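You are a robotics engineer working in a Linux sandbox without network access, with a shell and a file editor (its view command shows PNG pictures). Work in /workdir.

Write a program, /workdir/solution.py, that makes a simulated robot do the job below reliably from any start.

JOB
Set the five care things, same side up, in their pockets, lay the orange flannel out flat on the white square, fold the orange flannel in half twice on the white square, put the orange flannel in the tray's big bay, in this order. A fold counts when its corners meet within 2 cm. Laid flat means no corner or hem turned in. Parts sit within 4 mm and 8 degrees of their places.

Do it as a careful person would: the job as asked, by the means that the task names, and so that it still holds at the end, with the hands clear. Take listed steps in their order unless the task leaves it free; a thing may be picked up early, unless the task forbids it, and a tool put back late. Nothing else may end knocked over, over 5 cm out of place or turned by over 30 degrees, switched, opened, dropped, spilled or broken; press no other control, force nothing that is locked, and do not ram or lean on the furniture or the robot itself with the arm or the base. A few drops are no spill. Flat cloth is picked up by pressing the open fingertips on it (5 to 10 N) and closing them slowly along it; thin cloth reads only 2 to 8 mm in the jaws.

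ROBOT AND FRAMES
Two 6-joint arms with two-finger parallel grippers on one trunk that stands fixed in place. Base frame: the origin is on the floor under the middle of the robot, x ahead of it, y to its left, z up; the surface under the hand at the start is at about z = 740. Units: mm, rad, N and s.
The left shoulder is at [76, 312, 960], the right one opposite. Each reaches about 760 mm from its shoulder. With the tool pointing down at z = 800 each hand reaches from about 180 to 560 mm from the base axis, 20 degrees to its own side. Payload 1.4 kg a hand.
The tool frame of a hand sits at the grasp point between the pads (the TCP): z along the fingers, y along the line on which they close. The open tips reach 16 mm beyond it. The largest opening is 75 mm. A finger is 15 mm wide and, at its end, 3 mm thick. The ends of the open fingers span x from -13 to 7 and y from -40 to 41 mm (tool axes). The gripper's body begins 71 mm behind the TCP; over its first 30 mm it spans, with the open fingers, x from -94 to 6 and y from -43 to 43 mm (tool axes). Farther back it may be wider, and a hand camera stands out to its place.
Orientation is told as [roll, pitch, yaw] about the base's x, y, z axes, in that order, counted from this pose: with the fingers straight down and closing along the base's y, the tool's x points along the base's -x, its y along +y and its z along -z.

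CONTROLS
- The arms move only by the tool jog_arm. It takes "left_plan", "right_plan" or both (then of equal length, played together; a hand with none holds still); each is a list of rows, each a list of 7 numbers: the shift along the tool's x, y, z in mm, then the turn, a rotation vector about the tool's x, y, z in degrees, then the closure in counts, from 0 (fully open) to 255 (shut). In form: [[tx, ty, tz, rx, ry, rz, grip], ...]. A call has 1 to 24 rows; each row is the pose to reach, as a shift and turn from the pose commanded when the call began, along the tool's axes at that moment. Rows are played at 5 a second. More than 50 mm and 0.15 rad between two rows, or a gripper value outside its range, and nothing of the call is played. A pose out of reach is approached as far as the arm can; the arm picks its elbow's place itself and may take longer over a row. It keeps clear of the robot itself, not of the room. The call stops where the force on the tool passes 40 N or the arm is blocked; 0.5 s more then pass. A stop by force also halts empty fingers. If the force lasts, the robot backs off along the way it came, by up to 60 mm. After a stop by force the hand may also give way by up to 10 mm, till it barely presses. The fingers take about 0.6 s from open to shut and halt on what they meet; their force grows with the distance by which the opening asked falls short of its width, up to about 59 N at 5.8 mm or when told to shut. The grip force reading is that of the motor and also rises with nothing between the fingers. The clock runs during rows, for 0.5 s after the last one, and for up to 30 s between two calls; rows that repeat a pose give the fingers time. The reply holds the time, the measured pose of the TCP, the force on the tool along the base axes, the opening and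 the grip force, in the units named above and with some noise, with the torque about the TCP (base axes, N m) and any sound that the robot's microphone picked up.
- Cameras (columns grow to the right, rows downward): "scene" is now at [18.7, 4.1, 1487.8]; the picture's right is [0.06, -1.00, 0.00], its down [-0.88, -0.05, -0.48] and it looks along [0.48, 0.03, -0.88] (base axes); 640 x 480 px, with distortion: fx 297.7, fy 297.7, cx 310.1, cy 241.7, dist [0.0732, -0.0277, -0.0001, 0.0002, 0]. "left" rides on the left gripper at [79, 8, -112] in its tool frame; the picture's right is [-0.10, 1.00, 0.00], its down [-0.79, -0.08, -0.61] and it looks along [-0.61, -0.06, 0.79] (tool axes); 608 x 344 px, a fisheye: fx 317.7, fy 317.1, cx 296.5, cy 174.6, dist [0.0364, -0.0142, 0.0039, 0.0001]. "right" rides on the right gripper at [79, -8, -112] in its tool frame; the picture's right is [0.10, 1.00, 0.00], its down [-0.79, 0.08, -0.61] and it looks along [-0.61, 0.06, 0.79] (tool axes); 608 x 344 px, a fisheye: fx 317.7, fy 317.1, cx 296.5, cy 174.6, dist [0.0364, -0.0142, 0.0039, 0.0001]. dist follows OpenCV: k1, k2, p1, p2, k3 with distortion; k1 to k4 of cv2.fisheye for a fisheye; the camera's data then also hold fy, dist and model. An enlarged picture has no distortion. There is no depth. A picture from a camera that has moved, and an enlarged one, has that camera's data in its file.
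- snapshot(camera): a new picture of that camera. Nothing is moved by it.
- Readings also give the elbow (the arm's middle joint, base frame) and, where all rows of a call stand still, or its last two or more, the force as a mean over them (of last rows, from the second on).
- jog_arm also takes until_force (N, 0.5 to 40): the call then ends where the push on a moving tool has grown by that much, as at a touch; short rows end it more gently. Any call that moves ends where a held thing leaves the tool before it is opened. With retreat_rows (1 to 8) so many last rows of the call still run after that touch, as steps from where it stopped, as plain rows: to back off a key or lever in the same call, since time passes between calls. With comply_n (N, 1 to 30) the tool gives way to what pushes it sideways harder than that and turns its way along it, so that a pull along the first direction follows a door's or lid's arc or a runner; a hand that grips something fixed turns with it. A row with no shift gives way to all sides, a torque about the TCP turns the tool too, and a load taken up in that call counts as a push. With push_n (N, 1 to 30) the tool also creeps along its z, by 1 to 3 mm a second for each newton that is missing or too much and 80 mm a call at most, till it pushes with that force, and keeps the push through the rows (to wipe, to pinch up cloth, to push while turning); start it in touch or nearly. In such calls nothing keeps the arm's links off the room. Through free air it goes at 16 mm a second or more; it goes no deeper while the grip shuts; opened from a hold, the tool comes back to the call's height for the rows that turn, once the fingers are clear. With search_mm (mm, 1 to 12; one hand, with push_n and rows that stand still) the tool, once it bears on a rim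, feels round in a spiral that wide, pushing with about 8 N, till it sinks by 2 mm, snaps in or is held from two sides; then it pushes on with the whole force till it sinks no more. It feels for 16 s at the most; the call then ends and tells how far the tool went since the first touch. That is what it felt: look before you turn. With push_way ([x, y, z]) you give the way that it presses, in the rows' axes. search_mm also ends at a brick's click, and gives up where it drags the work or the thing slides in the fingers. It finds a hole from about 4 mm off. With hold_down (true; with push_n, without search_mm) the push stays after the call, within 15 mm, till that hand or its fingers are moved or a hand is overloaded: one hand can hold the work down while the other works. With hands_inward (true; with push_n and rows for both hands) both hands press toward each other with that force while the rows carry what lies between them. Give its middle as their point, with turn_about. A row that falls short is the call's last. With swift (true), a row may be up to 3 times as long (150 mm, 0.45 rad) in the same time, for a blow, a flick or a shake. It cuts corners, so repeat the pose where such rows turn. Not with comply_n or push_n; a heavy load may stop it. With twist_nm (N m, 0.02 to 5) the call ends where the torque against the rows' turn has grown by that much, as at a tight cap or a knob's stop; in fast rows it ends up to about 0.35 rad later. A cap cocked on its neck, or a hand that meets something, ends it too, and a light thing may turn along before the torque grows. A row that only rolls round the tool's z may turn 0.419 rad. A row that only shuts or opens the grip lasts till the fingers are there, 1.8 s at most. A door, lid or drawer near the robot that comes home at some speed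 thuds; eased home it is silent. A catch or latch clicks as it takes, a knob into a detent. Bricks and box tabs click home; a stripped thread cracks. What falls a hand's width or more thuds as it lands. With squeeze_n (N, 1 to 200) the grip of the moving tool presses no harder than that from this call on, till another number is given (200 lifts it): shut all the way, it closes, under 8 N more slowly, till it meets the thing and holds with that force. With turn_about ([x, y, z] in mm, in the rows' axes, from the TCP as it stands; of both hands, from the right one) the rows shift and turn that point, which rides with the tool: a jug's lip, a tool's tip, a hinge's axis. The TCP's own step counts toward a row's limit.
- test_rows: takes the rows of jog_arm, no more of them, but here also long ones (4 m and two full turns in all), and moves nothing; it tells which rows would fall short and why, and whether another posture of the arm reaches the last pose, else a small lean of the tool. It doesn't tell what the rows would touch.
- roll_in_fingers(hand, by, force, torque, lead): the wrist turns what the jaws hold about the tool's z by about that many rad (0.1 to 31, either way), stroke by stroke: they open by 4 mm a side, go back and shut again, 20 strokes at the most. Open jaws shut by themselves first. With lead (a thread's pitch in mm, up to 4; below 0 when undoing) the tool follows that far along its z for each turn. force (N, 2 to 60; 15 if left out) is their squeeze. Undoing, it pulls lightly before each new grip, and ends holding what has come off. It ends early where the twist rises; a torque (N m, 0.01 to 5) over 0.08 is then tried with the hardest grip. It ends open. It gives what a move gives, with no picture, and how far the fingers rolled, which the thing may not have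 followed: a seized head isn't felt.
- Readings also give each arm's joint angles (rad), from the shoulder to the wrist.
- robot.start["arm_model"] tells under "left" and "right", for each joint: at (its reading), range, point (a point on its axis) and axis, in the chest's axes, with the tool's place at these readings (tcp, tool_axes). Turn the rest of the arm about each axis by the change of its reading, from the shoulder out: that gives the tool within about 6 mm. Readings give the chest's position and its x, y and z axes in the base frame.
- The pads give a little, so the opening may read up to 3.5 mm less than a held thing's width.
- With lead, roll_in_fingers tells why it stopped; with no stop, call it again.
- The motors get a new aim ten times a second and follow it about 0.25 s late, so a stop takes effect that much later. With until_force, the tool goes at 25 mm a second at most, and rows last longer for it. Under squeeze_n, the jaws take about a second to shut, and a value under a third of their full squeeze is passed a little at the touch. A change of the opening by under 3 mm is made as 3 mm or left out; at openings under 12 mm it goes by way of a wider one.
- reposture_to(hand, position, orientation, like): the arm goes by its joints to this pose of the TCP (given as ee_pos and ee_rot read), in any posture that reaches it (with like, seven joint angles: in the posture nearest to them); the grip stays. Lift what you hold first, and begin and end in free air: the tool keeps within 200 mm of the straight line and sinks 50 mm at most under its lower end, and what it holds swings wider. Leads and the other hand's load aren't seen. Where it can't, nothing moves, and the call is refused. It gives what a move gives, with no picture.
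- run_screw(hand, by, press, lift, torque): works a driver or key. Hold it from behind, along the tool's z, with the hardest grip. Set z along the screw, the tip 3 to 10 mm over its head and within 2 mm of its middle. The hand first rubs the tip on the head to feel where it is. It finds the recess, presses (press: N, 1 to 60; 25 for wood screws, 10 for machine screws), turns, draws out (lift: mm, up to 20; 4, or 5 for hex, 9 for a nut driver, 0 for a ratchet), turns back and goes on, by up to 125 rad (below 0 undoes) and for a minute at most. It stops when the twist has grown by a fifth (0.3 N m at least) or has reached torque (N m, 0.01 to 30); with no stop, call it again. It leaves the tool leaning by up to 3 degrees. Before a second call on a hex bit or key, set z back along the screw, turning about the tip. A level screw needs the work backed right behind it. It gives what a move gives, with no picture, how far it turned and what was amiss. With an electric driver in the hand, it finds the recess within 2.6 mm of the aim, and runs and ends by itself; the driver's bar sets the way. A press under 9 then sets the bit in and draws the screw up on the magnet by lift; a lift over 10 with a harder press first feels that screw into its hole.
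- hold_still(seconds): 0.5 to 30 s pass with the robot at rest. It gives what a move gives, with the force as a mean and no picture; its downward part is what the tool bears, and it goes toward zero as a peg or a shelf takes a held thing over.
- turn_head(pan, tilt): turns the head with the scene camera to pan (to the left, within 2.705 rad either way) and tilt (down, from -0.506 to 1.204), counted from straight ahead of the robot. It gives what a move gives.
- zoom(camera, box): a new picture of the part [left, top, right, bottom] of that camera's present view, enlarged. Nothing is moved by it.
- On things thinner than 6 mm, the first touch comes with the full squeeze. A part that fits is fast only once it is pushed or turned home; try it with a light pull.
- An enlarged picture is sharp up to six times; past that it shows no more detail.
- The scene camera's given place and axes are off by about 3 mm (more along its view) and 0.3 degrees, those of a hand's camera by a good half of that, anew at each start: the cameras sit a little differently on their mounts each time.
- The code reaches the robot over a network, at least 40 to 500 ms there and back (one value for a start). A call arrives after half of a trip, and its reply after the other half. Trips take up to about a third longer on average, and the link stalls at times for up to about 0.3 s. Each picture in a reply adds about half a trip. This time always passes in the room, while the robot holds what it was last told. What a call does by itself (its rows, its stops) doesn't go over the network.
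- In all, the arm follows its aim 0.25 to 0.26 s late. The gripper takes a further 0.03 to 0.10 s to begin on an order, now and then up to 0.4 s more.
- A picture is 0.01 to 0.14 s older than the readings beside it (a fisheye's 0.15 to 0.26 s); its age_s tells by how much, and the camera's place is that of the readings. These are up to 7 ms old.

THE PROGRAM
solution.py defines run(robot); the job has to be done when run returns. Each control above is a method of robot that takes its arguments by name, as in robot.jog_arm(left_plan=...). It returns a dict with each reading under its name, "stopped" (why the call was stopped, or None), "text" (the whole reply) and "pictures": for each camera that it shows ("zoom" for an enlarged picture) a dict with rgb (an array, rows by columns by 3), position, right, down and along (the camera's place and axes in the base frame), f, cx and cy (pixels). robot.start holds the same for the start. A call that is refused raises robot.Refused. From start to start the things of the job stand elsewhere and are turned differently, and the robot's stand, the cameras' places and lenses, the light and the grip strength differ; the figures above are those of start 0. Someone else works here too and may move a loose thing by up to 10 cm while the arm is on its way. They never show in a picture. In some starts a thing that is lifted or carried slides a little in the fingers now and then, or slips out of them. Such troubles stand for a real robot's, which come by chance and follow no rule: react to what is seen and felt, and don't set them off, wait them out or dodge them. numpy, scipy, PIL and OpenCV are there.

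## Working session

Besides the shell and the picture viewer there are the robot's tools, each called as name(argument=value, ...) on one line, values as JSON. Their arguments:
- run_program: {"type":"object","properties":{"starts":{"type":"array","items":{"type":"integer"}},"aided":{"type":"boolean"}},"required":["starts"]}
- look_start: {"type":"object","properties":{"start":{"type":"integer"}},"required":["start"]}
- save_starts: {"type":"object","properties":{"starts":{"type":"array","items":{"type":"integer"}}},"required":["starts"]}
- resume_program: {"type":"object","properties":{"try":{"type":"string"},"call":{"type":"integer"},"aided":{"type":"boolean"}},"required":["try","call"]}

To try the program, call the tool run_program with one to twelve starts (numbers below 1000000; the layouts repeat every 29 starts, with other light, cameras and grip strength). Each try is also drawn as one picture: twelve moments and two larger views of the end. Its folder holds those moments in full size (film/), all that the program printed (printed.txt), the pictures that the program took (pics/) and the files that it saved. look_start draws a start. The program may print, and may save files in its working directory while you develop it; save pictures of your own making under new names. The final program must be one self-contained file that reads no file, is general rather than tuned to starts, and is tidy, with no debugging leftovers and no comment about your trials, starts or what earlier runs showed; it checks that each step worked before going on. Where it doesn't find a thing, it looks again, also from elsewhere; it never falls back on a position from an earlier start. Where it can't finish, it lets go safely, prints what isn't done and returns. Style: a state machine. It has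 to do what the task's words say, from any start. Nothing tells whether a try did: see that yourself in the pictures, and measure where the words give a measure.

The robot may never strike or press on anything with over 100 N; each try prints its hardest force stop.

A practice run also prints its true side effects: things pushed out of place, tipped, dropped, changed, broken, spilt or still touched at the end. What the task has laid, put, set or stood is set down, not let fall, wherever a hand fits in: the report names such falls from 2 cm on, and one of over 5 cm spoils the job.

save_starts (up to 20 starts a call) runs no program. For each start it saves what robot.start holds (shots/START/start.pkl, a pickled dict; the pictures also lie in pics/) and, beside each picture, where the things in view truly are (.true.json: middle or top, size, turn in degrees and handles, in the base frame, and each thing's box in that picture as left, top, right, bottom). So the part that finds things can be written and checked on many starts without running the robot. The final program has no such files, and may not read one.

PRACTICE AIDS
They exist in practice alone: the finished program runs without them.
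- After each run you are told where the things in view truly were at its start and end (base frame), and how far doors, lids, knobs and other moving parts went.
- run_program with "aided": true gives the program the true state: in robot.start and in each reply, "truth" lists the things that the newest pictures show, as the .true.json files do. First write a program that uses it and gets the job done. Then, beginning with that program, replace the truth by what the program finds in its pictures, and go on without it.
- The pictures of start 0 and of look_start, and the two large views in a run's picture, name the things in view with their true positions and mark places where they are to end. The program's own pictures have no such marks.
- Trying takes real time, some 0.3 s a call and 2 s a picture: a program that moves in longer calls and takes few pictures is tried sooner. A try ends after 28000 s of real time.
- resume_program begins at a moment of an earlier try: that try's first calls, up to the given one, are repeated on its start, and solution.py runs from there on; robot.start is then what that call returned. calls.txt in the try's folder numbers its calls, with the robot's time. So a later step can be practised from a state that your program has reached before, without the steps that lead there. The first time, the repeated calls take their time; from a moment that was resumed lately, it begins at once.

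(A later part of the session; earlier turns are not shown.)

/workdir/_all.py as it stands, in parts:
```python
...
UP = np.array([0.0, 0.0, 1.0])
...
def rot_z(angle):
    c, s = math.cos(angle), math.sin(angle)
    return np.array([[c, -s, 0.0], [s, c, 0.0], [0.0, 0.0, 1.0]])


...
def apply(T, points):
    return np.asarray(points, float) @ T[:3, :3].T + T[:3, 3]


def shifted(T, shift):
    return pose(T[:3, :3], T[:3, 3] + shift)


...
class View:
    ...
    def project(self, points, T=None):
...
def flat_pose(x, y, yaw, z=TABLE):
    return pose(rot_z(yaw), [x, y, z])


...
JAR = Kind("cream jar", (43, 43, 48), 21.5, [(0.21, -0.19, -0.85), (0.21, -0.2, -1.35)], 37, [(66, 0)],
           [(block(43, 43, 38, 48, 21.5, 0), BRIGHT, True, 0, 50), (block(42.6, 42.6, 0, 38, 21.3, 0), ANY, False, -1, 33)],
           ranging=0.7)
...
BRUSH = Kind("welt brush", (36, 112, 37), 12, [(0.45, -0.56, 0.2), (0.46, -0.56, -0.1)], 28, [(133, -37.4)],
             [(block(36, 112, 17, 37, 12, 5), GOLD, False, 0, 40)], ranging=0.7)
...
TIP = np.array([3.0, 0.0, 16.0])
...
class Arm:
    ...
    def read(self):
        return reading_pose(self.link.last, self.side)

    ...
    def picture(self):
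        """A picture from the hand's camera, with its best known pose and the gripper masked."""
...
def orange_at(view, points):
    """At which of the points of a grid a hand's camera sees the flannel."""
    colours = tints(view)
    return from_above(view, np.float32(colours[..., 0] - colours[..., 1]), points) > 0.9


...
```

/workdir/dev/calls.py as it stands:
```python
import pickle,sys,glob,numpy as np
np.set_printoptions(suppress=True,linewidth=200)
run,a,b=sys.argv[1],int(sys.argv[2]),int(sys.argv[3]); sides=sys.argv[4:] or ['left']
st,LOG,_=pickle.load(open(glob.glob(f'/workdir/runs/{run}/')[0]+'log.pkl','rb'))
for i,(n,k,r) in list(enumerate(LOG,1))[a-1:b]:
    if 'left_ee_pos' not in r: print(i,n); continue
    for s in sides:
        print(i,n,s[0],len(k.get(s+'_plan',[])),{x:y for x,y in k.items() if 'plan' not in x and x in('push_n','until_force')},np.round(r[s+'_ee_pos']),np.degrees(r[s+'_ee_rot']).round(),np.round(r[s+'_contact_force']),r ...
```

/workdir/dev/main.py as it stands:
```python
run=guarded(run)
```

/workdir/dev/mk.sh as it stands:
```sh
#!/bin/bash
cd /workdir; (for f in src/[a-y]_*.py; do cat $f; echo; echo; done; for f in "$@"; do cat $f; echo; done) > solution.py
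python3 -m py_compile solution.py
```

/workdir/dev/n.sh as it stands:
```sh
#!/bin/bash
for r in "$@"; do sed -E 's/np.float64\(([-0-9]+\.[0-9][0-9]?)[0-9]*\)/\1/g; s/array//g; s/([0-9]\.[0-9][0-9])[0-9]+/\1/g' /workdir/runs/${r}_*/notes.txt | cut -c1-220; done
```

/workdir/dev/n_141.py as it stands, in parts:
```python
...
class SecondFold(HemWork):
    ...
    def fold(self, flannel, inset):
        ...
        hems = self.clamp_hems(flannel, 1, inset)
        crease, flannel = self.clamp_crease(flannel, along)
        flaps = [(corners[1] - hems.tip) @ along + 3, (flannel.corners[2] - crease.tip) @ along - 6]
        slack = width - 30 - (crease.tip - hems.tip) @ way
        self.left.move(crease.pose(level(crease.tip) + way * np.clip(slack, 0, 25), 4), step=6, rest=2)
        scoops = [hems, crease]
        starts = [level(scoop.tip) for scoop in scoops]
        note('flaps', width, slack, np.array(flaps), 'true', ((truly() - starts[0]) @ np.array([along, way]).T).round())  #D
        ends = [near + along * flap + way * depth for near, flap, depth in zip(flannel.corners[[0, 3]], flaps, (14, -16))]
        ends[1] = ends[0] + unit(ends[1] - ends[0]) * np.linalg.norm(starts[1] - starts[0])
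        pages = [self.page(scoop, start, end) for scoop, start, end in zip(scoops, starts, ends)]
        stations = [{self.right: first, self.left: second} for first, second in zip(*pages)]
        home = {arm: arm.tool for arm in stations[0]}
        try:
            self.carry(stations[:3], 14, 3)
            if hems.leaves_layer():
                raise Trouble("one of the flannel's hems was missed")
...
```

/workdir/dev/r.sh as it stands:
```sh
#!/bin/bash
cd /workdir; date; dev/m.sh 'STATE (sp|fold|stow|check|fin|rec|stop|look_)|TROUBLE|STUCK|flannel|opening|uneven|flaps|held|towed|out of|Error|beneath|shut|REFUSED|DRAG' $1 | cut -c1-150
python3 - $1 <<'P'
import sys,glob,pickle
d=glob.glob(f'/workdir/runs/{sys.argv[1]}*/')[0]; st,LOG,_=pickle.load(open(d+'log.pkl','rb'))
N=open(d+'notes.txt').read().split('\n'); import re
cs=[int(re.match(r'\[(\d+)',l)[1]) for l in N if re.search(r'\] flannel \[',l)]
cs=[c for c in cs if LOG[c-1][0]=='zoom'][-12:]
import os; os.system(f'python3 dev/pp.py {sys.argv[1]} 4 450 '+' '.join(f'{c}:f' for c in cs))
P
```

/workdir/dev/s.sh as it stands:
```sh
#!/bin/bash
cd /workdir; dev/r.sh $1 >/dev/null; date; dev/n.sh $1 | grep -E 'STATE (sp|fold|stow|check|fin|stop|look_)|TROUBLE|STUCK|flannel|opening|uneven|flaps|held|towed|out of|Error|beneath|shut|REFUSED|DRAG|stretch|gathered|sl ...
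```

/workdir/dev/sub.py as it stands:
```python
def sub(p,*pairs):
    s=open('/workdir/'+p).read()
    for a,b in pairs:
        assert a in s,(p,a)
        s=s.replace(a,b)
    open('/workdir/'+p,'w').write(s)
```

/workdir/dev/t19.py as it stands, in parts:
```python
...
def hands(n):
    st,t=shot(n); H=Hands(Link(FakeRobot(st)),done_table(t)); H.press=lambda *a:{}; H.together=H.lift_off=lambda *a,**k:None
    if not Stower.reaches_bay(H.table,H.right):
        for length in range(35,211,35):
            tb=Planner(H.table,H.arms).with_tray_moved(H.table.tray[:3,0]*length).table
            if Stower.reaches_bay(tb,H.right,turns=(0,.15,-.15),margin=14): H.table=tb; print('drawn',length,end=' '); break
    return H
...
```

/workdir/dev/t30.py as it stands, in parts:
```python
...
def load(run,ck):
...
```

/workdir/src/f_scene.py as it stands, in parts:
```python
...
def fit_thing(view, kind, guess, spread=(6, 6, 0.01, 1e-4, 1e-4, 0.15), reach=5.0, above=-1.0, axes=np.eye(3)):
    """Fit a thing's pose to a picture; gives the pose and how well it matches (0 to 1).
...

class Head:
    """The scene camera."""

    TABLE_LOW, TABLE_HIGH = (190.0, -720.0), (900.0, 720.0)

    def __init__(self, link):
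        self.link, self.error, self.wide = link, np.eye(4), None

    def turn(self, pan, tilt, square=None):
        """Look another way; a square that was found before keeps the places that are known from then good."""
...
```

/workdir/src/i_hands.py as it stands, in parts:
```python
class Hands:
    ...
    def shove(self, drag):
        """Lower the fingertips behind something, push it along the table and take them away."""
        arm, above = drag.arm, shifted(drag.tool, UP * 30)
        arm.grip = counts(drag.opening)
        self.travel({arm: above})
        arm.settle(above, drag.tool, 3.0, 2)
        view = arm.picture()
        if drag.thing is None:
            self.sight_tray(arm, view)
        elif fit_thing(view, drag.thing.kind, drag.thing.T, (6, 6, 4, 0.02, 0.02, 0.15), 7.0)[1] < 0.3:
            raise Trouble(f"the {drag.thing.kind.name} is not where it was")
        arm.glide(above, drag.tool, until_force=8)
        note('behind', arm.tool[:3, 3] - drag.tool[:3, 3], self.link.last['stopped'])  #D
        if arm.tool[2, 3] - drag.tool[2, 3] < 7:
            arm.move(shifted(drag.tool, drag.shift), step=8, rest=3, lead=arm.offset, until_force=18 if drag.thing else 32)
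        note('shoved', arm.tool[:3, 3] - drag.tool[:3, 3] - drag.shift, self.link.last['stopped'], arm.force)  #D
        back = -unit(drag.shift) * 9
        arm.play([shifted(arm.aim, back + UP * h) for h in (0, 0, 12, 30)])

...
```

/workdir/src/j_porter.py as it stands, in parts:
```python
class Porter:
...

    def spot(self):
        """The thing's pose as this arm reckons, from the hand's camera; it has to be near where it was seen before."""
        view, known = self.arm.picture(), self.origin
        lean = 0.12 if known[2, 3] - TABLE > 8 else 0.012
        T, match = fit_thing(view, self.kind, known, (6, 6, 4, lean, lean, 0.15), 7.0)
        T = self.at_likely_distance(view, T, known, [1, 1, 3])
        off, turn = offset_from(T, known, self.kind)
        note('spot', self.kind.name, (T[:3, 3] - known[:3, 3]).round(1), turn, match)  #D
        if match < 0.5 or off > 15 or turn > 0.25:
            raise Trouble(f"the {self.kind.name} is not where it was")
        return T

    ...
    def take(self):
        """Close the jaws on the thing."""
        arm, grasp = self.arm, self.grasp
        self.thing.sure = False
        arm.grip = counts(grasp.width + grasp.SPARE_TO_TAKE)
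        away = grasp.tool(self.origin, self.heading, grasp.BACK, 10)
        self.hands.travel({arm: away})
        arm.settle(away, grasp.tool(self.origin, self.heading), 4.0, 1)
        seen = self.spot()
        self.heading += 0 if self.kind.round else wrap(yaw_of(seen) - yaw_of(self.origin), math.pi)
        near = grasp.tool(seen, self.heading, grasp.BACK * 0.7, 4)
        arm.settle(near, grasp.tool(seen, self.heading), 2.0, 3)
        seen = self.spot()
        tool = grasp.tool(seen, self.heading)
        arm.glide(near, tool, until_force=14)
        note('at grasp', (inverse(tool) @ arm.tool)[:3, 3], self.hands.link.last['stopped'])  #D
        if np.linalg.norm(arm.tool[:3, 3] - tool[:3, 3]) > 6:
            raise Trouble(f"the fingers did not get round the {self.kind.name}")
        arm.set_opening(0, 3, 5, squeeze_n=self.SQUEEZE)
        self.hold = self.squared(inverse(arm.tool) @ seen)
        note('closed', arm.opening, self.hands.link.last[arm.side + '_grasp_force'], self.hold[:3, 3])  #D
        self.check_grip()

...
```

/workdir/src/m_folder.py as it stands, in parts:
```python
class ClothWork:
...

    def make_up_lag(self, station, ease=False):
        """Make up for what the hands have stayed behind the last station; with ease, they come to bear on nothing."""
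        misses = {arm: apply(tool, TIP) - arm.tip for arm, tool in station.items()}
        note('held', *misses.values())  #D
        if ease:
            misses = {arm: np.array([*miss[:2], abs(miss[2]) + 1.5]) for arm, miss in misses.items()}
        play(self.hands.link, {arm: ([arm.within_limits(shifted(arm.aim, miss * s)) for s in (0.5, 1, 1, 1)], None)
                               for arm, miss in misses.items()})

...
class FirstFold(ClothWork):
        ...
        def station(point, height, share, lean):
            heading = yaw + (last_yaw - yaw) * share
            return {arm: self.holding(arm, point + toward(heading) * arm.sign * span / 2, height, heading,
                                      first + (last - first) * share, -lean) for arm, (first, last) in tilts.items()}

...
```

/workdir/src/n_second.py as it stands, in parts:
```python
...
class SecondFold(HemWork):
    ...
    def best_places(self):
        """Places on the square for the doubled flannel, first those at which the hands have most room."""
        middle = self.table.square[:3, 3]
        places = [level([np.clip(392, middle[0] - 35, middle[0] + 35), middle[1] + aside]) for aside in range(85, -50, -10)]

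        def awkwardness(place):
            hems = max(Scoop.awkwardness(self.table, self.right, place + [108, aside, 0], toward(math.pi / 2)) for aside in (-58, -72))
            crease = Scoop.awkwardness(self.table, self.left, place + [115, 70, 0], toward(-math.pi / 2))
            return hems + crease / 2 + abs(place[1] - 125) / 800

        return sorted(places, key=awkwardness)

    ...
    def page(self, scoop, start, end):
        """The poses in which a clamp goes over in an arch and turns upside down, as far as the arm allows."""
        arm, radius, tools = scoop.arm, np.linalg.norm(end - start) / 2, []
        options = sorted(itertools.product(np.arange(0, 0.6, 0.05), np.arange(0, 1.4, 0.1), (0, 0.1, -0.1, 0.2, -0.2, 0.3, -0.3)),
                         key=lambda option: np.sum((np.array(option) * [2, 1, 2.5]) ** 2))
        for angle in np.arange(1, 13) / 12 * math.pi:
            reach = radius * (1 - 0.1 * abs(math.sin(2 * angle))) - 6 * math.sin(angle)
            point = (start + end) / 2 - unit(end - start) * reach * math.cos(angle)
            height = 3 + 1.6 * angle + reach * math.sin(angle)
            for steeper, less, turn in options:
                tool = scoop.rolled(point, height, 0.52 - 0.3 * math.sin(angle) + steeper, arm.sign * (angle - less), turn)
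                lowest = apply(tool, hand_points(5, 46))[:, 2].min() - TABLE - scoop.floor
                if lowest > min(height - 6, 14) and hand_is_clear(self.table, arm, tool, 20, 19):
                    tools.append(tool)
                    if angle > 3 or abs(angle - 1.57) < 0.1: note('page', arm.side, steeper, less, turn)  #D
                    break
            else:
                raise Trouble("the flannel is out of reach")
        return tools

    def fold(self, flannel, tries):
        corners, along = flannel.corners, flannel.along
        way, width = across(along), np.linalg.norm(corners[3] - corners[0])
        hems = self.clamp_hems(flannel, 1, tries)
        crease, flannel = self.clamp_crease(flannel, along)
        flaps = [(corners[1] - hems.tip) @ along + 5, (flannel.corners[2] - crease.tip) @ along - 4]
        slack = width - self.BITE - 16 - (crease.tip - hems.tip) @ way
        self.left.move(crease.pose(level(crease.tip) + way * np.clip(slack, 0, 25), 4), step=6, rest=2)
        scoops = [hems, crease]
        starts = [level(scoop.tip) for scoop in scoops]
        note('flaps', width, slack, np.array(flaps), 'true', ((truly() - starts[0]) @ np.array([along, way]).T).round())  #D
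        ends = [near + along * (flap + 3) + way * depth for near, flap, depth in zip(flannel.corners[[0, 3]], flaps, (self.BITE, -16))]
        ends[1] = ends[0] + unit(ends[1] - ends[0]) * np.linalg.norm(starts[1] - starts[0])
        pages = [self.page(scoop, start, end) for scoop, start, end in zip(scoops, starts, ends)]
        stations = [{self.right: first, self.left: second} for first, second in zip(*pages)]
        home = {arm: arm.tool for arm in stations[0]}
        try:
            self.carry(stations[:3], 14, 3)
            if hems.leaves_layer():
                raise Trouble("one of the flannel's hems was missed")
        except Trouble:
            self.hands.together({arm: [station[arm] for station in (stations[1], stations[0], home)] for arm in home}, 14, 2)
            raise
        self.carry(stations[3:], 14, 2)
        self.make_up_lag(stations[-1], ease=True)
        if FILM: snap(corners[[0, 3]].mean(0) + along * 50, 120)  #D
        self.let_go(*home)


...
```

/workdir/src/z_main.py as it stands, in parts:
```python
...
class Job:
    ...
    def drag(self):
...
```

```bash
cd /workdir && python3 - <<'E'
exec(open('/workdir/dev/sub.py').read())
sub('src/f_scene.py',
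('''class Head:
''','''def spot_thing(view, kind, guess, lean):
    """Like fit_thing, in a hand's picture, which may show the thing a good centimetre off the guess."""
    best = guess, 0.0
    for shift in [np.zeros(3), *(rot_z(angle)[:, 0] * 10 for angle in np.arange(8) * math.pi / 4)]:
        fit = fit_thing(view, kind, shifted(guess, shift), (6, 6, 4, lean, lean, 0.15), 7.0)
        best = max(best, fit, key=lambda fit: fit[1])
        if best[1] > 0.8:
            break
    return best


class Head:
'''))
sub('src/i_hands.py',('fit_thing(view, drag.thing.kind, drag.thing.T, (6, 6, 4, 0.02, 0.02, 0.15), 7.0)[1]','spot_thing(view, drag.thing.kind, drag.thing.T, 0.02)[1]'))
sub('src/j_porter.py',
('''    def spot(self):''','''    def spot(self, guess):'''),
('''fit_thing(view, self.kind, known, (6, 6, 4, lean, lean, 0.15), 7.0)''','''spot_thing(view, self.kind, shifted(known, guess[:3, 3] - known[:3, 3]), lean)'''),
('off > 15 or','off > 21 or'),
('''        seen = self.spot()
        self.heading +=''','''        seen = self.spot(self.origin)
        self.heading +='''),
('''        seen = self.spot()
        tool =''','''        seen = self.spot(seen)
        tool ='''))
sub('src/m_folder.py',
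('''    def make_up_lag(self, station, ease=False):
        """Make up for what the hands have stayed behind the last station; with ease, they come to bear on nothing."""''','''    def make_up_lag(self, station):
        """Make up for what the hands have stayed behind the last station."""'''),
('''        if ease:
            misses = {arm: np.array([*miss[:2], abs(miss[2]) + 1.5]) for arm, miss in misses.items()}
''',''))
sub('src/n_second.py',
('self.make_up_lag(stations[-1], ease=True)','self.make_up_lag(stations[-1])'),
('height = 3 + 1.6 * angle +','height = 3 + angle +'),
('flaps = [(corners[1] - hems.tip) @ along + 5, (flannel.corners[2] - crease.tip) @ along - 4]','flaps = [(corners[1] - hems.tip) @ along + 6, (flannel.corners[2] - crease.tip) @ along + 3]'),
('along * (flap + 3) + way','along * flap + way'),
('middle[0] - 35, middle[0] + 35','middle[0] - 32, middle[0] + 32'))
E
grep -n "spot(" src/*.py; dev/mk.sh dev/log0.py src/z_main.py dev/main.py; cd dev; cat > t34.py <<'E'
exec(open('/workdir/dev/t30.py').read().split("if __name__")[0])
import time
j,goto,LG=load('161_start149','161_start149/ck_spread.pkl')
for c,kind,p in ((242,JAR,(462,468,0)),(254,JAR,(462,468,0)),(263,JAR,(462,468,0)),(144,BRUSH,(691.8,374.1,135.6)),(134,BRUSH,(630,399.3,139.8))):
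    goto(c); v=j.hands.left.picture(); t0=time.time(); g=flat_pose(p[0],p[1],math.radians(p[2]))
    T,m=spot_thing(v,kind,g,0.012); print(c,(T-g)[:3,3].round(1),round(m,2),round(time.time()-t0,1))
E
python3 t34.py; timeout 100 python3 t32.py "[4,7,11,19,16,6,13]" | sed 's/\[.*| place//'
```

```text
src/j_porter.py:11:    def spot(self, guess):
src/j_porter.py:39:        seen = self.spot(self.origin)
src/j_porter.py:43:        seen = self.spot(seen)
242 [-5.7 13.8 -8. ] 0.93 0.1
254 [-4.8 12.2 -7.9] 0.94 0.1
263 [-6.7 14.3 -8.5] 0.96 0.1
144 [-7.4  8.4 -4.4] 0.0 0.1
134 [0. 0. 0.] 0.0 0.1
4  [379. 215.] swing 0 0.33/0.0 0.33/0.2 0.33/0.0 0.33/0.3 0.33/0.0 0.33/0.3 0.33/-0.1 0.33/0.1 | stow [0.38, 0.48, 0.38] tows 3 -0.05 2
7  [392. 185.] swing 0 0.38/0.0 0.38/0.1 0.38/0.0 0.33/0.2 0.45/0.0 0.33/0.2 0.38/-0.1 0.33/0.1 | stow [0.33, 0.38, 0.33] tows 18 -0.9 2
11  [379. 215.] swing 0 0.53/-0.1 0.33/0.2 0.53/0.0 0.33/0.3 0.53/0.0 0.33/0.3 0.38/-0.1 0.33/0.1 | stow [0.38, 0.48, 0.38] tows 10 -0.9 2
19  [392. 225.] swing 2 0.33/-0.1 0.33/0.2 0.33/0.0 0.33/0.3 0.33/0.0 0.33/0.3 0.33/-0.2 0.33/0.2 | stow [0.38, 0.38, 0.45] tows 12 -0.6 3
16  [415. 125.] swing 0 0.33/0.0 0.33/0.1 0.33/0.0 0.33/0.2 0.33/0.0 0.33/0.2 0.33/-0.1 0.33/0.0 | stow [0.33, 0.33, 0.33] tows 12 -0.2 1
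6  [379. 215.] swing 0 0.38/0.0 0.33/0.2 0.38/0.0 0.33/0.3 0.45/0.0 0.33/0.3 0.33/-0.1 0.33/0.1 | stow [0.55, 0.6, 0.68] (0.38, 375, 240) tows 13 -0.9 4
13  [392. 225.] swing 0 0.33/-0.1 0.33/0.2 0.33/0.0 0.33/0.3 0.45/0.0 0.33/0.3 0.33/-0.2 0.33/0.2 | stow [0.33, 0.38, 0.33] tows 10 -0.2 2
```

```bash
cd /workdir && sed -i 's/middle\[0\] - 32, middle\[0\] + 32/middle[0] - 35, middle[0] + 35/' src/n_second.py && dev/mk.sh dev/log0.py src/z_main.py dev/main.py && python3 -c "import ast;ast.parse(open('solution.py').read())"
```

```text
(no output)
```

run_program(starts=[156])

```text
start 156: the program ran to its end; ended at 925 s after 468 calls; force stops 0; side effects: none; picture: runs/162_start156/film.png
truly, at the start (base frame, mm): wooden care tray middle [527.0, -175.0, 751.0], turned 115.0 degrees; small wax tin middle [450.0, 448.0, 753.0], turned 32.0 degrees; crepe eraser middle [648.0, -500.0, 754.0], turned 138.0 degrees; small wax tin middle [442.0, -459.0, 753.0], turned -85.0 degrees; cream jar middle [594.0, 415.0, 764.0], turned 154.0 degrees; welt brush middle [327.0, 408.0, 758.0], turned 170.0 degrees; orange flannel middle [421.0, 213.0, 749.0], its own corners [[330.0, 124.0, 741.0], [468.0, 59.0, 743.0], [515.0, 303.0, 741.0], [370.0, 362.0, 741.0]], 57% lying open; white square top [347.0, 180.0, 740.0], turned -90.0 degrees; tray's big bay top [554.0, -235.0, 745.0], turned 115.0 degrees
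truly, at the end (base frame, mm): wooden care tray middle [527.0, -175.0, 751.0], turned 115.0 degrees; small wax tin middle [439.0, -145.0, 762.0], turned -67.0 degrees; crepe eraser middle [411.0, -84.0, 763.0], turned 115.0 degrees; small wax tin middle [561.0, -87.0, 762.0], turned -39.0 degrees; cream jar middle [500.0, -115.0, 773.0], turned 66.0 degrees; welt brush middle [505.0, -39.0, 767.0], turned -65.0 degrees; orange flannel middle [564.0, -235.0, 753.0], its own corners [[477.0, -205.0, 753.0], [478.0, -196.0, 754.0], [487.0, -170.0, 746.0], [628.0, -267.0, 746.0]], 30% lying open; white square top [347.0, 180.0, 740.0], turned -90.0 degrees; tray's big bay top [554.0, -235.0, 745.0], turned 115.0 degrees
Trouble: the flannel is out of reach.
Trouble: the flannel's hems did not rise.
Trouble: the flannel's hems did not rise.
Not done: put the flannel in the bay; put the tray back (the flannel sticks out of the bay).
```

```bash
cd /workdir && dev/s.sh 162 >/dev/null 2>&1; n=$(grep -n "STATE examine" runs/162_start156/notes.txt | head -1 | cut -d: -f1); tail -n +$n runs/162_start156/notes.txt | cut -c1-190 | grep -v "settle\|pocket\|pressed\|borne\|STATE examine\|drawn\|corners\|page\|checkpoint"
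```

```text
[233] flannel [[323.0, 124.0], [460.0, 62.0], [504.0, 301.0], [362.0, 359.0]] [101, 9, 98, 13, 103, 43] 187 
[233] STATE spread 443.7
[233] spread 0 3 True
[246] flannel [[232.0, 45.0], [485.0, 57.0], [470.0, 308.0], [219.0, 297.0]] [-1, 1, 1, 0, 2, -1] 249 
[246] STATE spread 479.7
[246] STATE fold_once 479.7
[255] pinched 6.5 6.5 None
[256] shut right 2.2 46.4 None
[257] shut left 2.2 46.9 None
[259] uneven 0.14 [np.float64(113.13933011538883), np.float64(113.27596259346659)] 2.2
[260] uneven -5.08 [np.float64(104.50993294540481), np.float64(99.43092006791927)] 2.2
[261] hang 2.2 2.2
[272] flannel [[317.0, 41.0], [442.0, 35.0], [439.0, 292.0], [316.0, 298.0]] [127, -4, 129, -4, 78, 65] 177 
[272] STATE fold_again 534.9
[272] swing 1 0 -1.0 -0.92 [374.23, 204.11, 740.0]
[286] flannel [[251.0, 148.0], [508.0, 143.0], [517.0, 265.0], [259.0, 273.0]] [-4, 129, -6, 128, 66, 76] 180 
[286] STATE fold_again 577.5
[286] TROUBLE the flannel is out of reach
[286] STATE recover 577.5
[288] flannel [[251.0, 148.0], [508.0, 143.0], [512.0, 267.0], [259.0, 273.0]] [-4, 128, -1, 128, 70, 76] 180 
[288] STATE fold_again 577.5
[291] sight left [0.71, -7.92, 3.62] [1.25, 0.6, 0.35] 0.9 283
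[298] gathered 46.4 [461.94, 165.97, 741.93] [0.1, 2.1, 11.8] None
[302] opening 2.0 12.27 [-14.0, -14.0, -14.0, -14.0, 10.0, 10.0, 10.5, 10.5, 11.0, 11.5, 12.0, 14.5, 11.0, 7.0, 3.0, 1.0, -0.5, -1.0, -2.0] 16.39
[303] slid None 5.14 0.78 0.08 [-2.36, -6.55, 6.97]
[304] slid None 5.14 0.62 -0.87 [-2.73, -4.43, 3.75]
[309] gathered 59.8 [461.8, 165.8, 741.52] [-4.5, 3.4, 20.3] None
[310] slid None 5.14 -0.15 -1.66 [-2.88, -6.24, 4.92]
[313] slid None 5.14 1.74 3.43 [-4.4, -3.41, 3.01]
[315] shut right 1.8 49.8 None
[318] flannel [[258.0, 145.0], [513.0, 156.0], [515.0, 275.0], [262.0, 270.0]] [-3, 134, -2, 126, 68, 80] 179 
[321] slid None 0.17 -2.1 -1.16 [1.24, 4.26, 2.53]
[323] shut left 2.5 49.4 None
[324] flaps 124.33 -5.93 [28.05, 22.68] true [[-483.0, -174.0], [-483.0, -174.0], [-483.0, -174.0], [-483.0, -174.0]]
[326] beneath 0.02 1.8
[328] held [0.72, -6.48, -4.09] [-4.15, 8.74, -5.43]
[337] flannel [[262.0, 109.0], [386.0, 146.0], [350.0, 261.0], [243.0, 235.0]] [122, 131, 141, 124, 181, 187] 127 
[337] STATE stow 681.2
[338] tray [519.67, -175.52] 114.71 0.97
[338] tow -0.9 10
[341] sight left [-0.39, 0.79, -0.72] [-0.02, -0.15, -0.26] 0.97 303
[347] gathered 47.5 [301.27, 142.37, 745.05] [-1.5, 0.0, 9.5] None
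[351] opening 13.0 5.09 [0.0, 0.0, 0.0, 0.5, 0.5, 1.0, 1.0, 1.0, 2.0, 2.0, 2.5, 3.5, 4.5, 6.0, 7.5, 7.0, 5.5, 4.0, 5.0] 20.72
[354] gathered 40.7 [304.07, 141.39, 744.68] [-3.2, 1.0, 11.8] None
[355] opening 10.0 5.77 [-0.5, 0.0, 0.0, -0.5, 0.5, 0.5, 1.5, 2.0, 2.5, 3.0, 4.0, 5.0, 6.0, 11.0, 10.0, 8.5, 7.0, 7.0, 11.0] 19.82
[357] gathered 59.4 [309.09, 140.98, 746.36] [1.3, 3.0, 13.0] None
[359] TROUBLE the flannel's hems did not rise
[359] STATE recover 718.9
[366] flannel [[272.0, 107.0], [394.0, 142.0], [352.0, 257.0], [246.0, 226.0]] [126, 130, 141, 130, 187, 186] 126 
[366] STATE stow 733.3
[367] tray [519.67, -175.51] 114.71 0.98
[367] tow -0.9 10
[370] sight left [-0.14, 0.95, -0.29] [-0.04, -0.04, -0.21] 0.96 310
[378] gathered 47.5 [312.08, 138.24, 743.75] [-2.7, 0.6, 14.2] None
[382] opening 13.0 5.64 [0.0, 0.0, 0.0, 0.0, 0.5, 0.5, 1.0, 1.5, 2.0, 2.5, 3.5, 4.5, 5.5, 6.5, 7.5, 3.5, 2.0, 1.0, 5.0] 19.39
[385] gathered 40.7 [314.06, 137.98, 743.24] [-5.9, 3.6, 21.9] None
[386] opening 10.0 4.73 [-0.5, -0.5, -0.5, 0.0, 0.0, 0.0, 0.5, 1.5, 2.0, 2.5, 3.0, 4.5, 5.0, 6.5, 6.5, 2.5, 1.5, 1.0, 4.0] 19.43
[387] gathered 59.4 [319.22, 136.34, 744.76] [1.0, 7.4, 21.6] None
[389] TROUBLE the flannel's hems did not rise
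[389] STATE recover 772.1
[396] flannel [[279.0, 103.0], [396.0, 136.0], [358.0, 252.0], [252.0, 225.0]] [131, 130, 142, 127, 188, 187] 126 
[396] STATE stow 786.5
[397] tray [519.68, -175.52] 114.7 0.98
[397] tow -0.9 10
[400] sight left [0.24, 1.39, -0.78] [0.09, -0.11, 0.05] 0.96 304
[407] gathered 47.5 [306.72, 131.25, 742.46] [-4.3, 0.5, 15.1] None
[411] opening 13.0 8.27 [-1.0, -0.5, -0.5, 0.0, 0.5, 1.0, 2.0, 2.5, 3.0, 3.5, 4.5, 5.0, 6.5, 11.0, 9.5, 7.5, 7.0, 6.5, 8.0] 19.65
[412] slid None 5.89 -0.72 -1.43 [0.79, -3.22, 3.08]
[413] slid None 5.89 -1.29 -0.5 [1.72, -4.27, 4.47]
[416] gathered 60.1 [310.21, 129.66, 743.23] [0.5, 3.7, 15.1] None
[417] slid None 5.89 -1.68 -0.59 [1.09, -5.2, 4.6]
[420] slid None 5.89 -1.03 -0.08 [0.38, -4.48, 5.1]
[422] shut right 3.2 48.6 None
[426] beneath 0.0 3.2
[431] held [-6.31, -1.33, -1.47]
[432] towed [1.89, -0.18, 0.71] [2.15, -0.34, 1.65]
[437] flannel [[507.0, -371.0], [696.0, -285.0], [617.0, -114.0], [490.0, -174.0]] [44, 64, 112, 54, 77, 123] 161 
[437] STATE check_bay 867.2
[438] tray [519.69, -175.49] 114.69 0.98
[438] out of bay [-8.04, 3.57, 0.0]
[447] flannel [[506.0, -370.0], [695.0, -285.0], [617.0, -114.0], [488.0, -173.0]] [45, 64, 110, 54, 77, 121] 164 
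[447] STATE check_bay 886.4
[448] tray [519.67, -175.47] 114.69 0.97
[448] out of bay [-7.85, 3.62, 0.0]
[457] flannel [[506.0, -370.0], [695.0, -285.0], [618.0, -116.0], [484.0, -175.0]] [44, 67, 106, 55, 79, 118] 164 
[457] STATE check_bay 905.3
[458] tray [519.65, -175.46] 114.7 0.97
[458] out of bay [-7.93, 3.65, 0.0]
[467] flannel [[506.0, -370.0], [695.0, -285.0], [618.0, -114.0], [482.0, -175.0]] [44, 65, 103, 56, 77, 117] 162 
[467] STATE check_bay 924.3
[468] tray [519.63, -175.44] 114.7 0.97
[468] out of bay [-7.89, 3.62, 0.0]
[468] STUCK the flannel sticks out of the bay
[468] STATE stop 924.3
```

View /workdir/v/o.png

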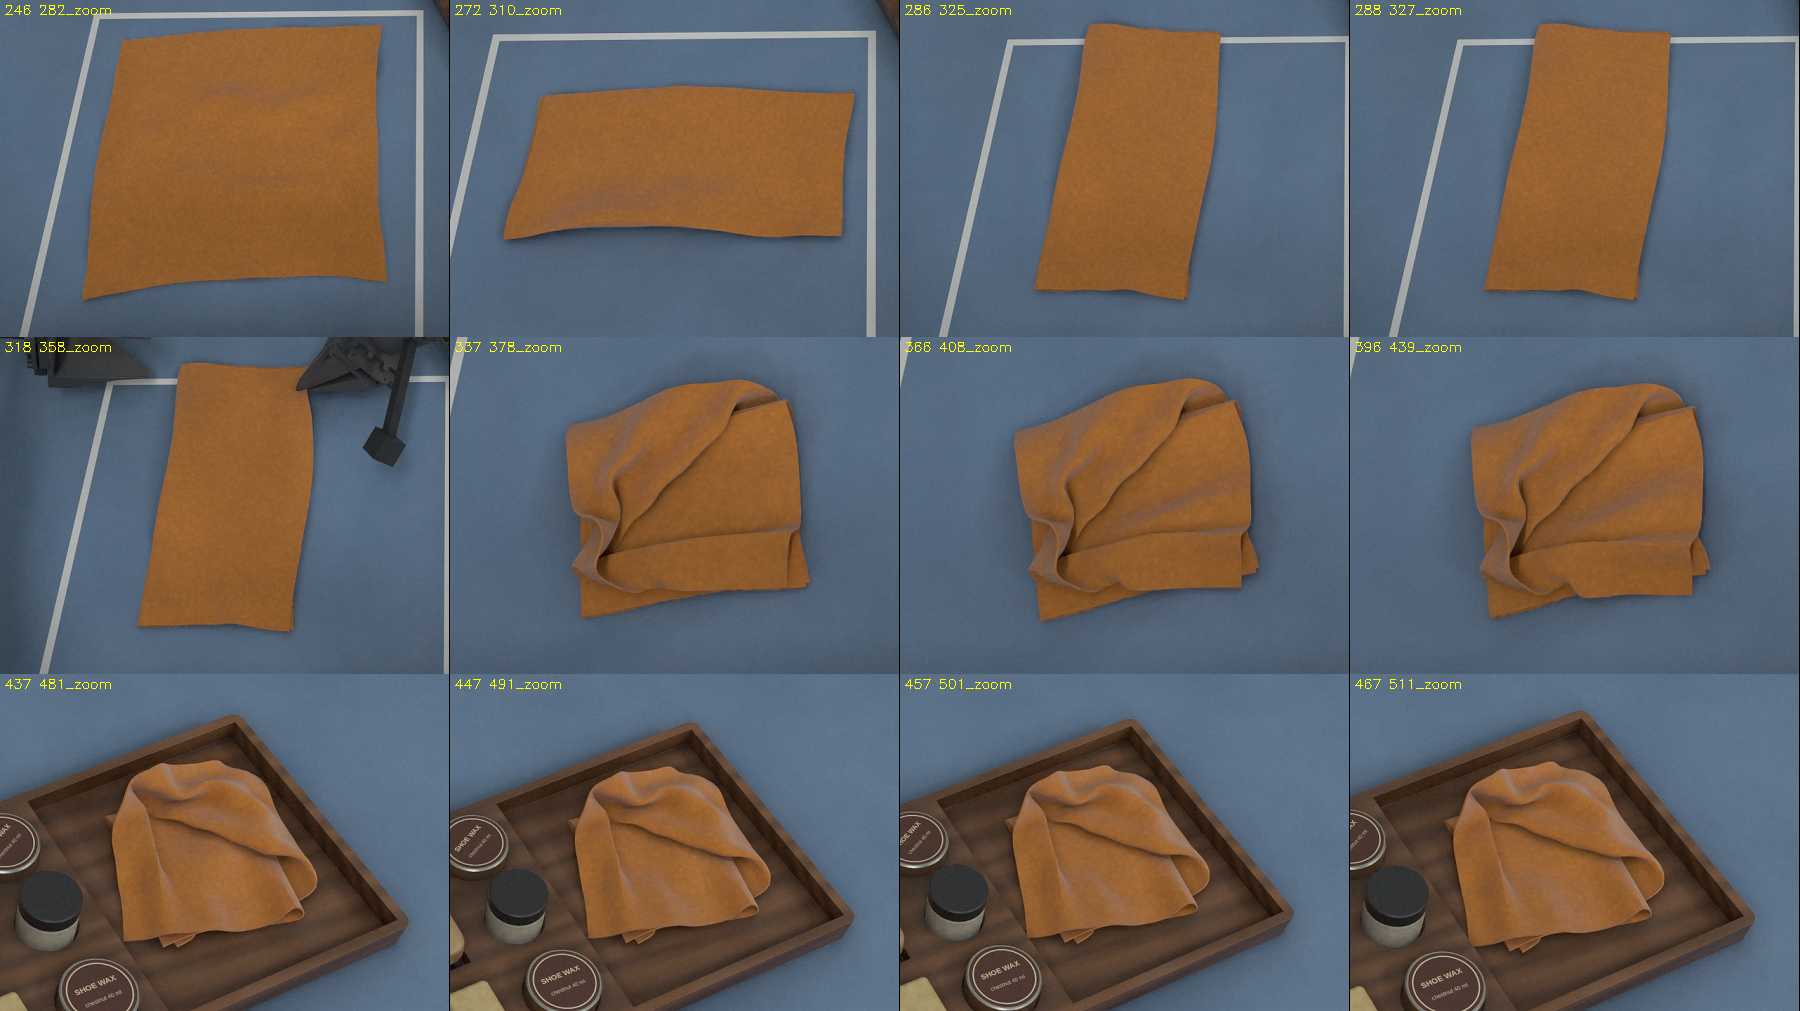

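```bash
cd /workdir && python3 - <<'E'
import cv2,glob,numpy as np
d='runs/162_start156/pics/'
fs=sorted((f for f in glob.glob(d+'*right.png') if 327<int(f.split('/')[-1].split('_')[0])<378),key=lambda f:int(f.split('/')[-1].split('_')[0])); print(fs)
f=lambda im:np.clip(255*(cv2.resize(im,(900,620),interpolation=cv2.INTER_CUBIC)/255.)**.7,0,255).astype(np.uint8)
cv2.imwrite('v/o.png',np.hstack([f(cv2.imread(x)[0:250,80:440]) for x in fs[:2]]))
E
python3 dev/calls.py 162_start156 300 328 right | cut -c1-130; grep -h "shut right" runs/1[3-6]*/notes.txt | awk '{print $4}' | sort -n | uniq -c | tr '\n' ';'
```

```text
['runs/162_start156/pics/341_right.png', 'runs/162_start156/pics/366_right.png']
300 jog_arm r 6 {} [469. 126. 774.] [ 57.  -3. -12.] [-2. -1.  2.] 57.6 
301 jog_arm r 8 {'push_n': 2} [469. 128. 767.] [ 58.  -2. -11.] [-3. -5.  4.] 57.6 
302 snapshot
303 jog_arm r 7 {'push_n': 2} [477. 134. 766.] [ 59.  -3. -11.] [-0. -7.  7.] 57.2 
304 jog_arm r 7 {'push_n': 2} [481. 152. 768.] [ 58.  -4. -12.] [-2. -4.  3.] 57.6 
305 jog_arm r 0 {} [481. 152. 768.] [ 58.  -4. -12.] [-2. -3.  3.] 57.6 
306 jog_arm r 0 {} [481. 152. 768.] [ 58.  -4. -12.] [-2. -4.  3.] 57.6 
307 jog_arm r 0 {} [481. 152. 768.] [ 58.  -4. -12.] [-2. -3.  3.] 57.6 
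308 jog_arm r 0 {} [481. 152. 768.] [ 58.  -4. -12.] [-1. -3.  3.] 57.6 
309 jog_arm r 0 {} [481. 152. 768.] [ 58.  -4. -12.] [-2. -3.  4.] 57.6 
310 jog_arm r 5 {'push_n': 2} [484. 160. 768.] [ 58.  -4. -12.] [-2. -6.  5.] 57.6 
311 jog_arm r 0 {} [484. 161. 768.] [ 58.  -3. -12.] [-2. -4.  5.] 57.6 
312 jog_arm r 0 {} [484. 161. 768.] [ 58.  -3. -12.] [-1. -5.  5.] 57.2 
313 jog_arm r 9 {'push_n': 2} [505. 164. 768.] [ 59.  -2. -11.] [-5. -3.  4.] 57.6 
314 jog_arm r 9 {} [501. 156. 749.] [ 50.  -3. -11.] [-2. -0.  2.] 5.8 
315 jog_arm r 3 {} [501. 155. 748.] [ 49.  -3. -11.] [-3. -2.  1.] 1.8 
316 jog_arm r 0 {} [501. 155. 748.] [ 49.  -3. -11.] [-2. -1.  2.] 1.8 
317 snapshot
318 zoom
319 jog_arm r 0 {} [501. 155. 748.] [ 49.  -3. -11.] [-2. -2.  1.] 1.8 
320 jog_arm r 0 {'push_n': 2} [501. 155. 748.] [ 49.  -3. -11.] [-0. -2.  2.] 1.8 
321 jog_arm r 0 {'push_n': 2} [501. 155. 748.] [ 49.  -3. -11.] [-1. -2.  2.] 1.8 
322 jog_arm r 0 {} [501. 155. 748.] [ 49.  -3. -11.] [-1. -2.  1.] 1.8 
323 jog_arm r 0 {} [501. 155. 748.] [ 49.  -3. -11.] [-0. -1.  2.] 1.8 
324 jog_arm r 0 {} [501. 155. 748.] [ 49.  -3. -11.] [-1. -2.  2.] 1.8 
325 jog_arm r 18 {} [464. 155. 795.] [ 64. -38.   3.] [ 1.  2. -1.] 1.8 
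326 snapshot
327 jog_arm r 24 {} [362. 159. 822.] [-57. -56. 138.] [ 1.  2. -2.] 1.8 
328 jog_arm r 23 {} [302. 166. 756.] [-61.   4. 180.] [-1.  0.  3.] 1.8 
      1 0.0;      1 1.8;      1 1.9;      1 2.0;      3 2.1;     11 2.2;      5 2.3;      3 2.4;      6 2.5;      2 2.7;      5 3.1;      2 3.2;      5 3.4;      4 3.7;      1 3.8;      2 4.0;      1 4.6;      1 4.8;
```

View /workdir/v/o.png

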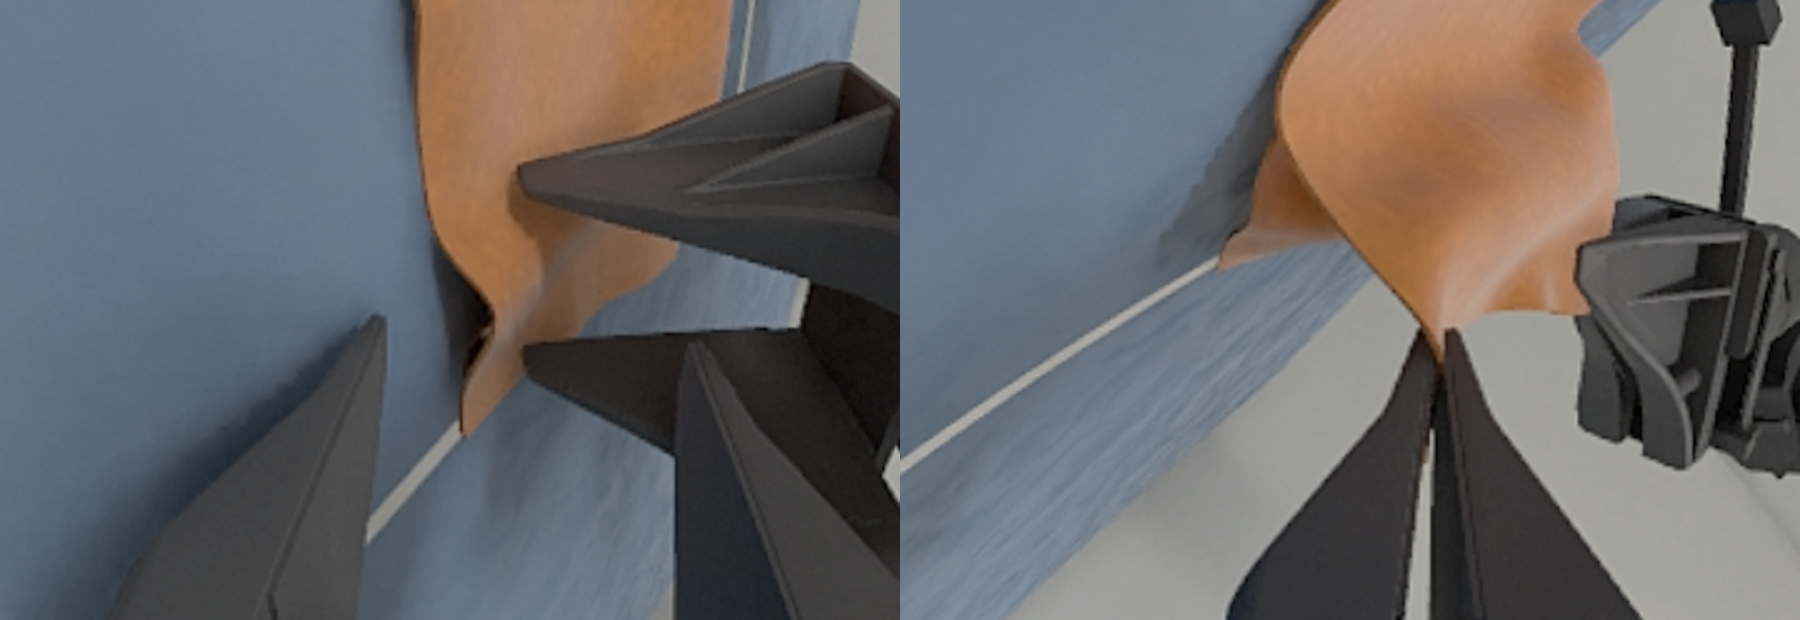

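```bash
cd /workdir && for r in runs/1[3-6]*; do [ -f $r/notes.txt ] && grep -q "flaps" $r/notes.txt && { echo $r; grep -E "shut right|flaps|beneath|opening " $r/notes.txt | grep -B3 -A1 flaps | cut -c1-170 | sed 's/true.*//'; }; done; ls runs/1[45]*/ck_fold_again.pkl runs/1[45]*/ck_stow.pkl; grep -n "TIP\b.*=\|PAD\b.*=\|def hand_points" -A1 src/[a-e]*.py | head -20; grep -n "def tipshot" -A10 dev/log0.py
```

```text
runs/141_start22
[385] opening -5.0 3.45 [-14.0, 2.5, 2.5, 2.5, 2.5, 2.5, 3.0, 3.0, 3.5, 3.5, 1.5, 1.0, 1.0, 0.5, 0.5, 0.0, 0.0, -0.5, -0.5] 13.07
[407] opening -7.0 8.18 [-14.0, -14.0, 1.5, 2.0, 3.0, 4.0, 6.5, 9.5, 8.0, 4.5, 3.0, 2.0, 1.0, 0.5, 0.5, 0.0, -0.5, -0.5, -1.0] 16.33
[414] shut right 2.4 48.5 None
[423] flaps 125.49 6.72 [22.16, 14.14] 
[425] beneath 0.0 2.4
runs/141_start3
[383] opening -1.0 3.41 [-14.0, -14.0, 0.5, 0.5, 1.0, 1.5, 1.5, 1.5, 2.5, 3.5, 5.5, 10.0, 3.5, 1.0, 0.5, 0.0, 0.0, -0.5, -1.0] 17.66
[405] opening -1.0 6.23 [-14.0, 1.0, 1.5, 2.0, 2.0, 2.5, 3.0, 3.5, 4.5, 6.5, 9.5, 10.5, 3.0, 1.0, 0.5, 0.5, 0.0, 0.0, -0.5] 13.57
[412] shut right 2.5 53.8 None
[424] flaps 125.41 11.21 [23.78, 11.79] 
[426] beneath 0.0 2.5
runs/148_start128
[332] shut right 2.1 55.0 None
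[386] opening 2.0 8.82 [-14.0, -14.0, -14.0, -14.0, -14.0, -14.0, -14.0, -14.0, 7.0, 8.5, 10.0, 7.5, 5.5, 4.5, 2.5, 1.5, 0.5, -0.5, -1.0] 12.66
[392] shut right 1.9 44.6 None
[401] flaps 124.14 5.7 [26.48, 14.19] 
[403] beneath 0.0 1.7
runs/149_start128
[76] opening 14.0 7.46 [-14.0, -14.0, -14.0, -14.0, -14.0, -14.0, -14.0, -14.0, -14.0, 5.0, 9.5, 13.0, 15.5, 6.0, 2.5, 1.0, 0.5, 0.0, -0.5] 14.56
[92] shut right 2.5 56.5 None
[96] beneath 0.13 2.5
[110] flaps 124.36 1.76 [31.5, 15.38] 
[112] beneath 0.0 2.3
runs/150_start128
[30] opening 15.0 9.62 [-14.0, -14.0, -14.0, 0.0, 0.0, 0.5, 1.0, 1.0, 2.0, 3.0, 5.0, 7.5, 10.5, 11.0, 9.0, 3.5, 0.0, -1.0, -2.0] 27.12
[43] shut right 2.5 55.4 None
[46] beneath 0.12 2.5
[57] flaps 124.68 7.48 [32.82, 11.69] 
[59] beneath 0.0 2.5
runs/159_start116
[58] opening 6.0 5.64 [-14.0, 2.0, 1.5, 1.5, 1.5, 1.5, 2.0, 2.5, 3.5, 4.5, 5.5, 6.0, 5.0, 2.5, 1.0, 0.5, 0.0, -0.5, -0.5] 22.37
[63] opening 4.0 10.45 [-14.0, 2.5, 3.5, 3.0, 3.5, 3.0, 3.0, 3.5, 5.0, 7.5, 12.0, 11.0, 4.5, 1.5, 0.5, 0.0, 0.0, 0.0, -0.5] 20.73
[72] shut right 2.5 58.7 None
[81] flaps 124.65 10.63 [28.23, 11.41] 
[83] beneath 0.0 2.5
runs/161_start149
[362] shut right 2.3 41.0 None
[409] opening 8.0 10.09 [-14.0, -14.0, 2.0, 2.0, 2.0, 2.0, 2.0, 2.5, 4.0, 6.0, 9.5, 11.0, 9.5, 4.0, 1.0, 0.0, -0.5, -0.5, -1.0] 21.51
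[421] shut right 2.5 51.2 None
[431] flaps 125.94 10.19 [25.91, 11.96] 
[433] beneath 0.0 2.5
runs/162_start156
[256] shut right 2.2 46.4 None
[302] opening 2.0 12.27 [-14.0, -14.0, -14.0, -14.0, 10.0, 10.0, 10.5, 10.5, 11.0, 11.5, 12.0, 14.5, 11.0, 7.0, 3.0, 1.0, -0.5, -1.0, -2.0] 16.39
[315] shut right 1.8 49.8 None
[324] flaps 124.33 -5.93 [28.05, 22.68] 
[326] beneath 0.02 1.8
runs/141_start22/ck_fold_again.pkl
runs/141_start3/ck_fold_again.pkl
runs/141_start3/ck_stow.pkl
runs/148_start128/ck_fold_again.pkl
runs/148_start128/ck_stow.pkl
runs/149_start128/ck_fold_again.pkl
runs/149_start128/ck_stow.pkl
runs/150_start128/ck_fold_again.pkl
runs/150_start128/ck_stow.pkl
runs/153_start100/ck_fold_again.pkl
runs/154_start116/ck_fold_again.pkl
runs/159_start116/ck_fold_again.pkl
runs/159_start116/ck_stow.pkl
src/e_arm.py:13:TIP = np.array([3.0, 0.0, 16.0])
src/e_arm.py-14-
73:def tipshot(arm,r=40):
74-    arm.picture()
75-def let_go(self):
76-    L=self.left; L.set_opening(24,4,2); L.move(shifted(L.tool,[-22,0,6]),shifted(L.tool,[-25,0,50]),step=8); self.hands.park()
77-FILM=[]
78-def resume_any(robot,pattern):
79-    import glob
80-    p=np.array(list(robot.start['pictures'].values())[0]['position']); best=None
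81-    for path in glob.glob('/workdir/runs/'+pattern):
82-        j=resume(robot,path); d=np.linalg.norm((inverse(j.head.error)@j.head.wide.T)[:3,3]-p)
83-        if best is None or d<best[0]: best=(d,path)
```

```bash
cd /workdir/dev && cat > t35.py <<'E'
exec(open('/workdir/dev/t30.py').read().split("if __name__")[0])
import re
ims=[]
for run,ck in (('141_start22','141_start22/ck_fold_again.pkl'),('141_start3','141_start3/ck_fold_again.pkl'),('148_start128','148_start128/ck_fold_again.pkl'),('149_start128','149_start128/ck_fold_again.pkl'),('150_start128','150_start128/ck_fold_again.pkl'),('159_start116','159_start116/ck_fold_again.pkl')):
    j,goto,LG=load(run,ck); N=open(f'/workdir/runs/{run}/notes.txt').read().split('\n')
    sl=[int(l[1:l.index(']')]) for l in N if ' slid ' in l]
    for c in range(2,len(LG)+1):
        n,k,r=LG[c-1]
        if 'right' in (r.get('pictures') or {}) and c-1 in sl:
            goto(c); a=j.hands.right
            if a.opening<40: continue
            v=a.picture(); tips=apply(v.tool,TIP+np.outer([-.5,.5],[0,a.opening,0])); tip=tips[tips[:,2].argmin()]
            S=np.arange(-16,46.,1); P=tip-S[:,None]*v.tool[:3,2]+UP*1.5
            o=orange_at(v,P); print(run,c,''.join('#' if x else '.' for x in o), S[o].max() if o.any() else None)
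            im=np.clip(255*(v.rgb/255.)**.7,0,255).astype(np.uint8); im=cv2.resize(im,None,fx=3,fy=3)
            for s,p in zip(S,v.project(P)):
                if s%10==0: cv2.circle(im,(int(p[0]*3+1),int(p[1]*3+1)),2,(255,0,0) if s else (0,255,0),-1)
            im=im[330:660,480:840].copy(); cv2.putText(im,f'{run[:3]} {c}',(4,16),0,.6,(255,255,0),2); ims.append(im[...,::-1])
n=5
while len(ims)%n: ims.append(ims[0]*0)
cv2.imwrite('/workdir/v/o.png',np.vstack([np.hstack(ims[i:i+n]) for i in range(0,len(ims),n)]))
E
python3 t35.py
```

```text
149_start128 80 .............................................................. None
149_start128 83 #########################..................................... 8.0
149_start128 89 #################............................................. 0.0
149_start128 143 .............................................................. None
149_start128 146 .............#................................................ -3.0
149_start128 152 .............................................................. None
150_start128 32 .............................................................. None
150_start128 34 #############################................................. 12.0
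150_start128 37 ####################################.......................... 19.0
150_start128 41 ##########################################.................... 25.0
150_start128 118 .............................................................. None
150_start128 120 .............................................................. None
150_start128 123 .............................................................. None
150_start128 150 .............................................................. None
150_start128 152 .............................................................. None
150_start128 155 .............................................................. None
150_start128 159 #############################................................. 12.0
```

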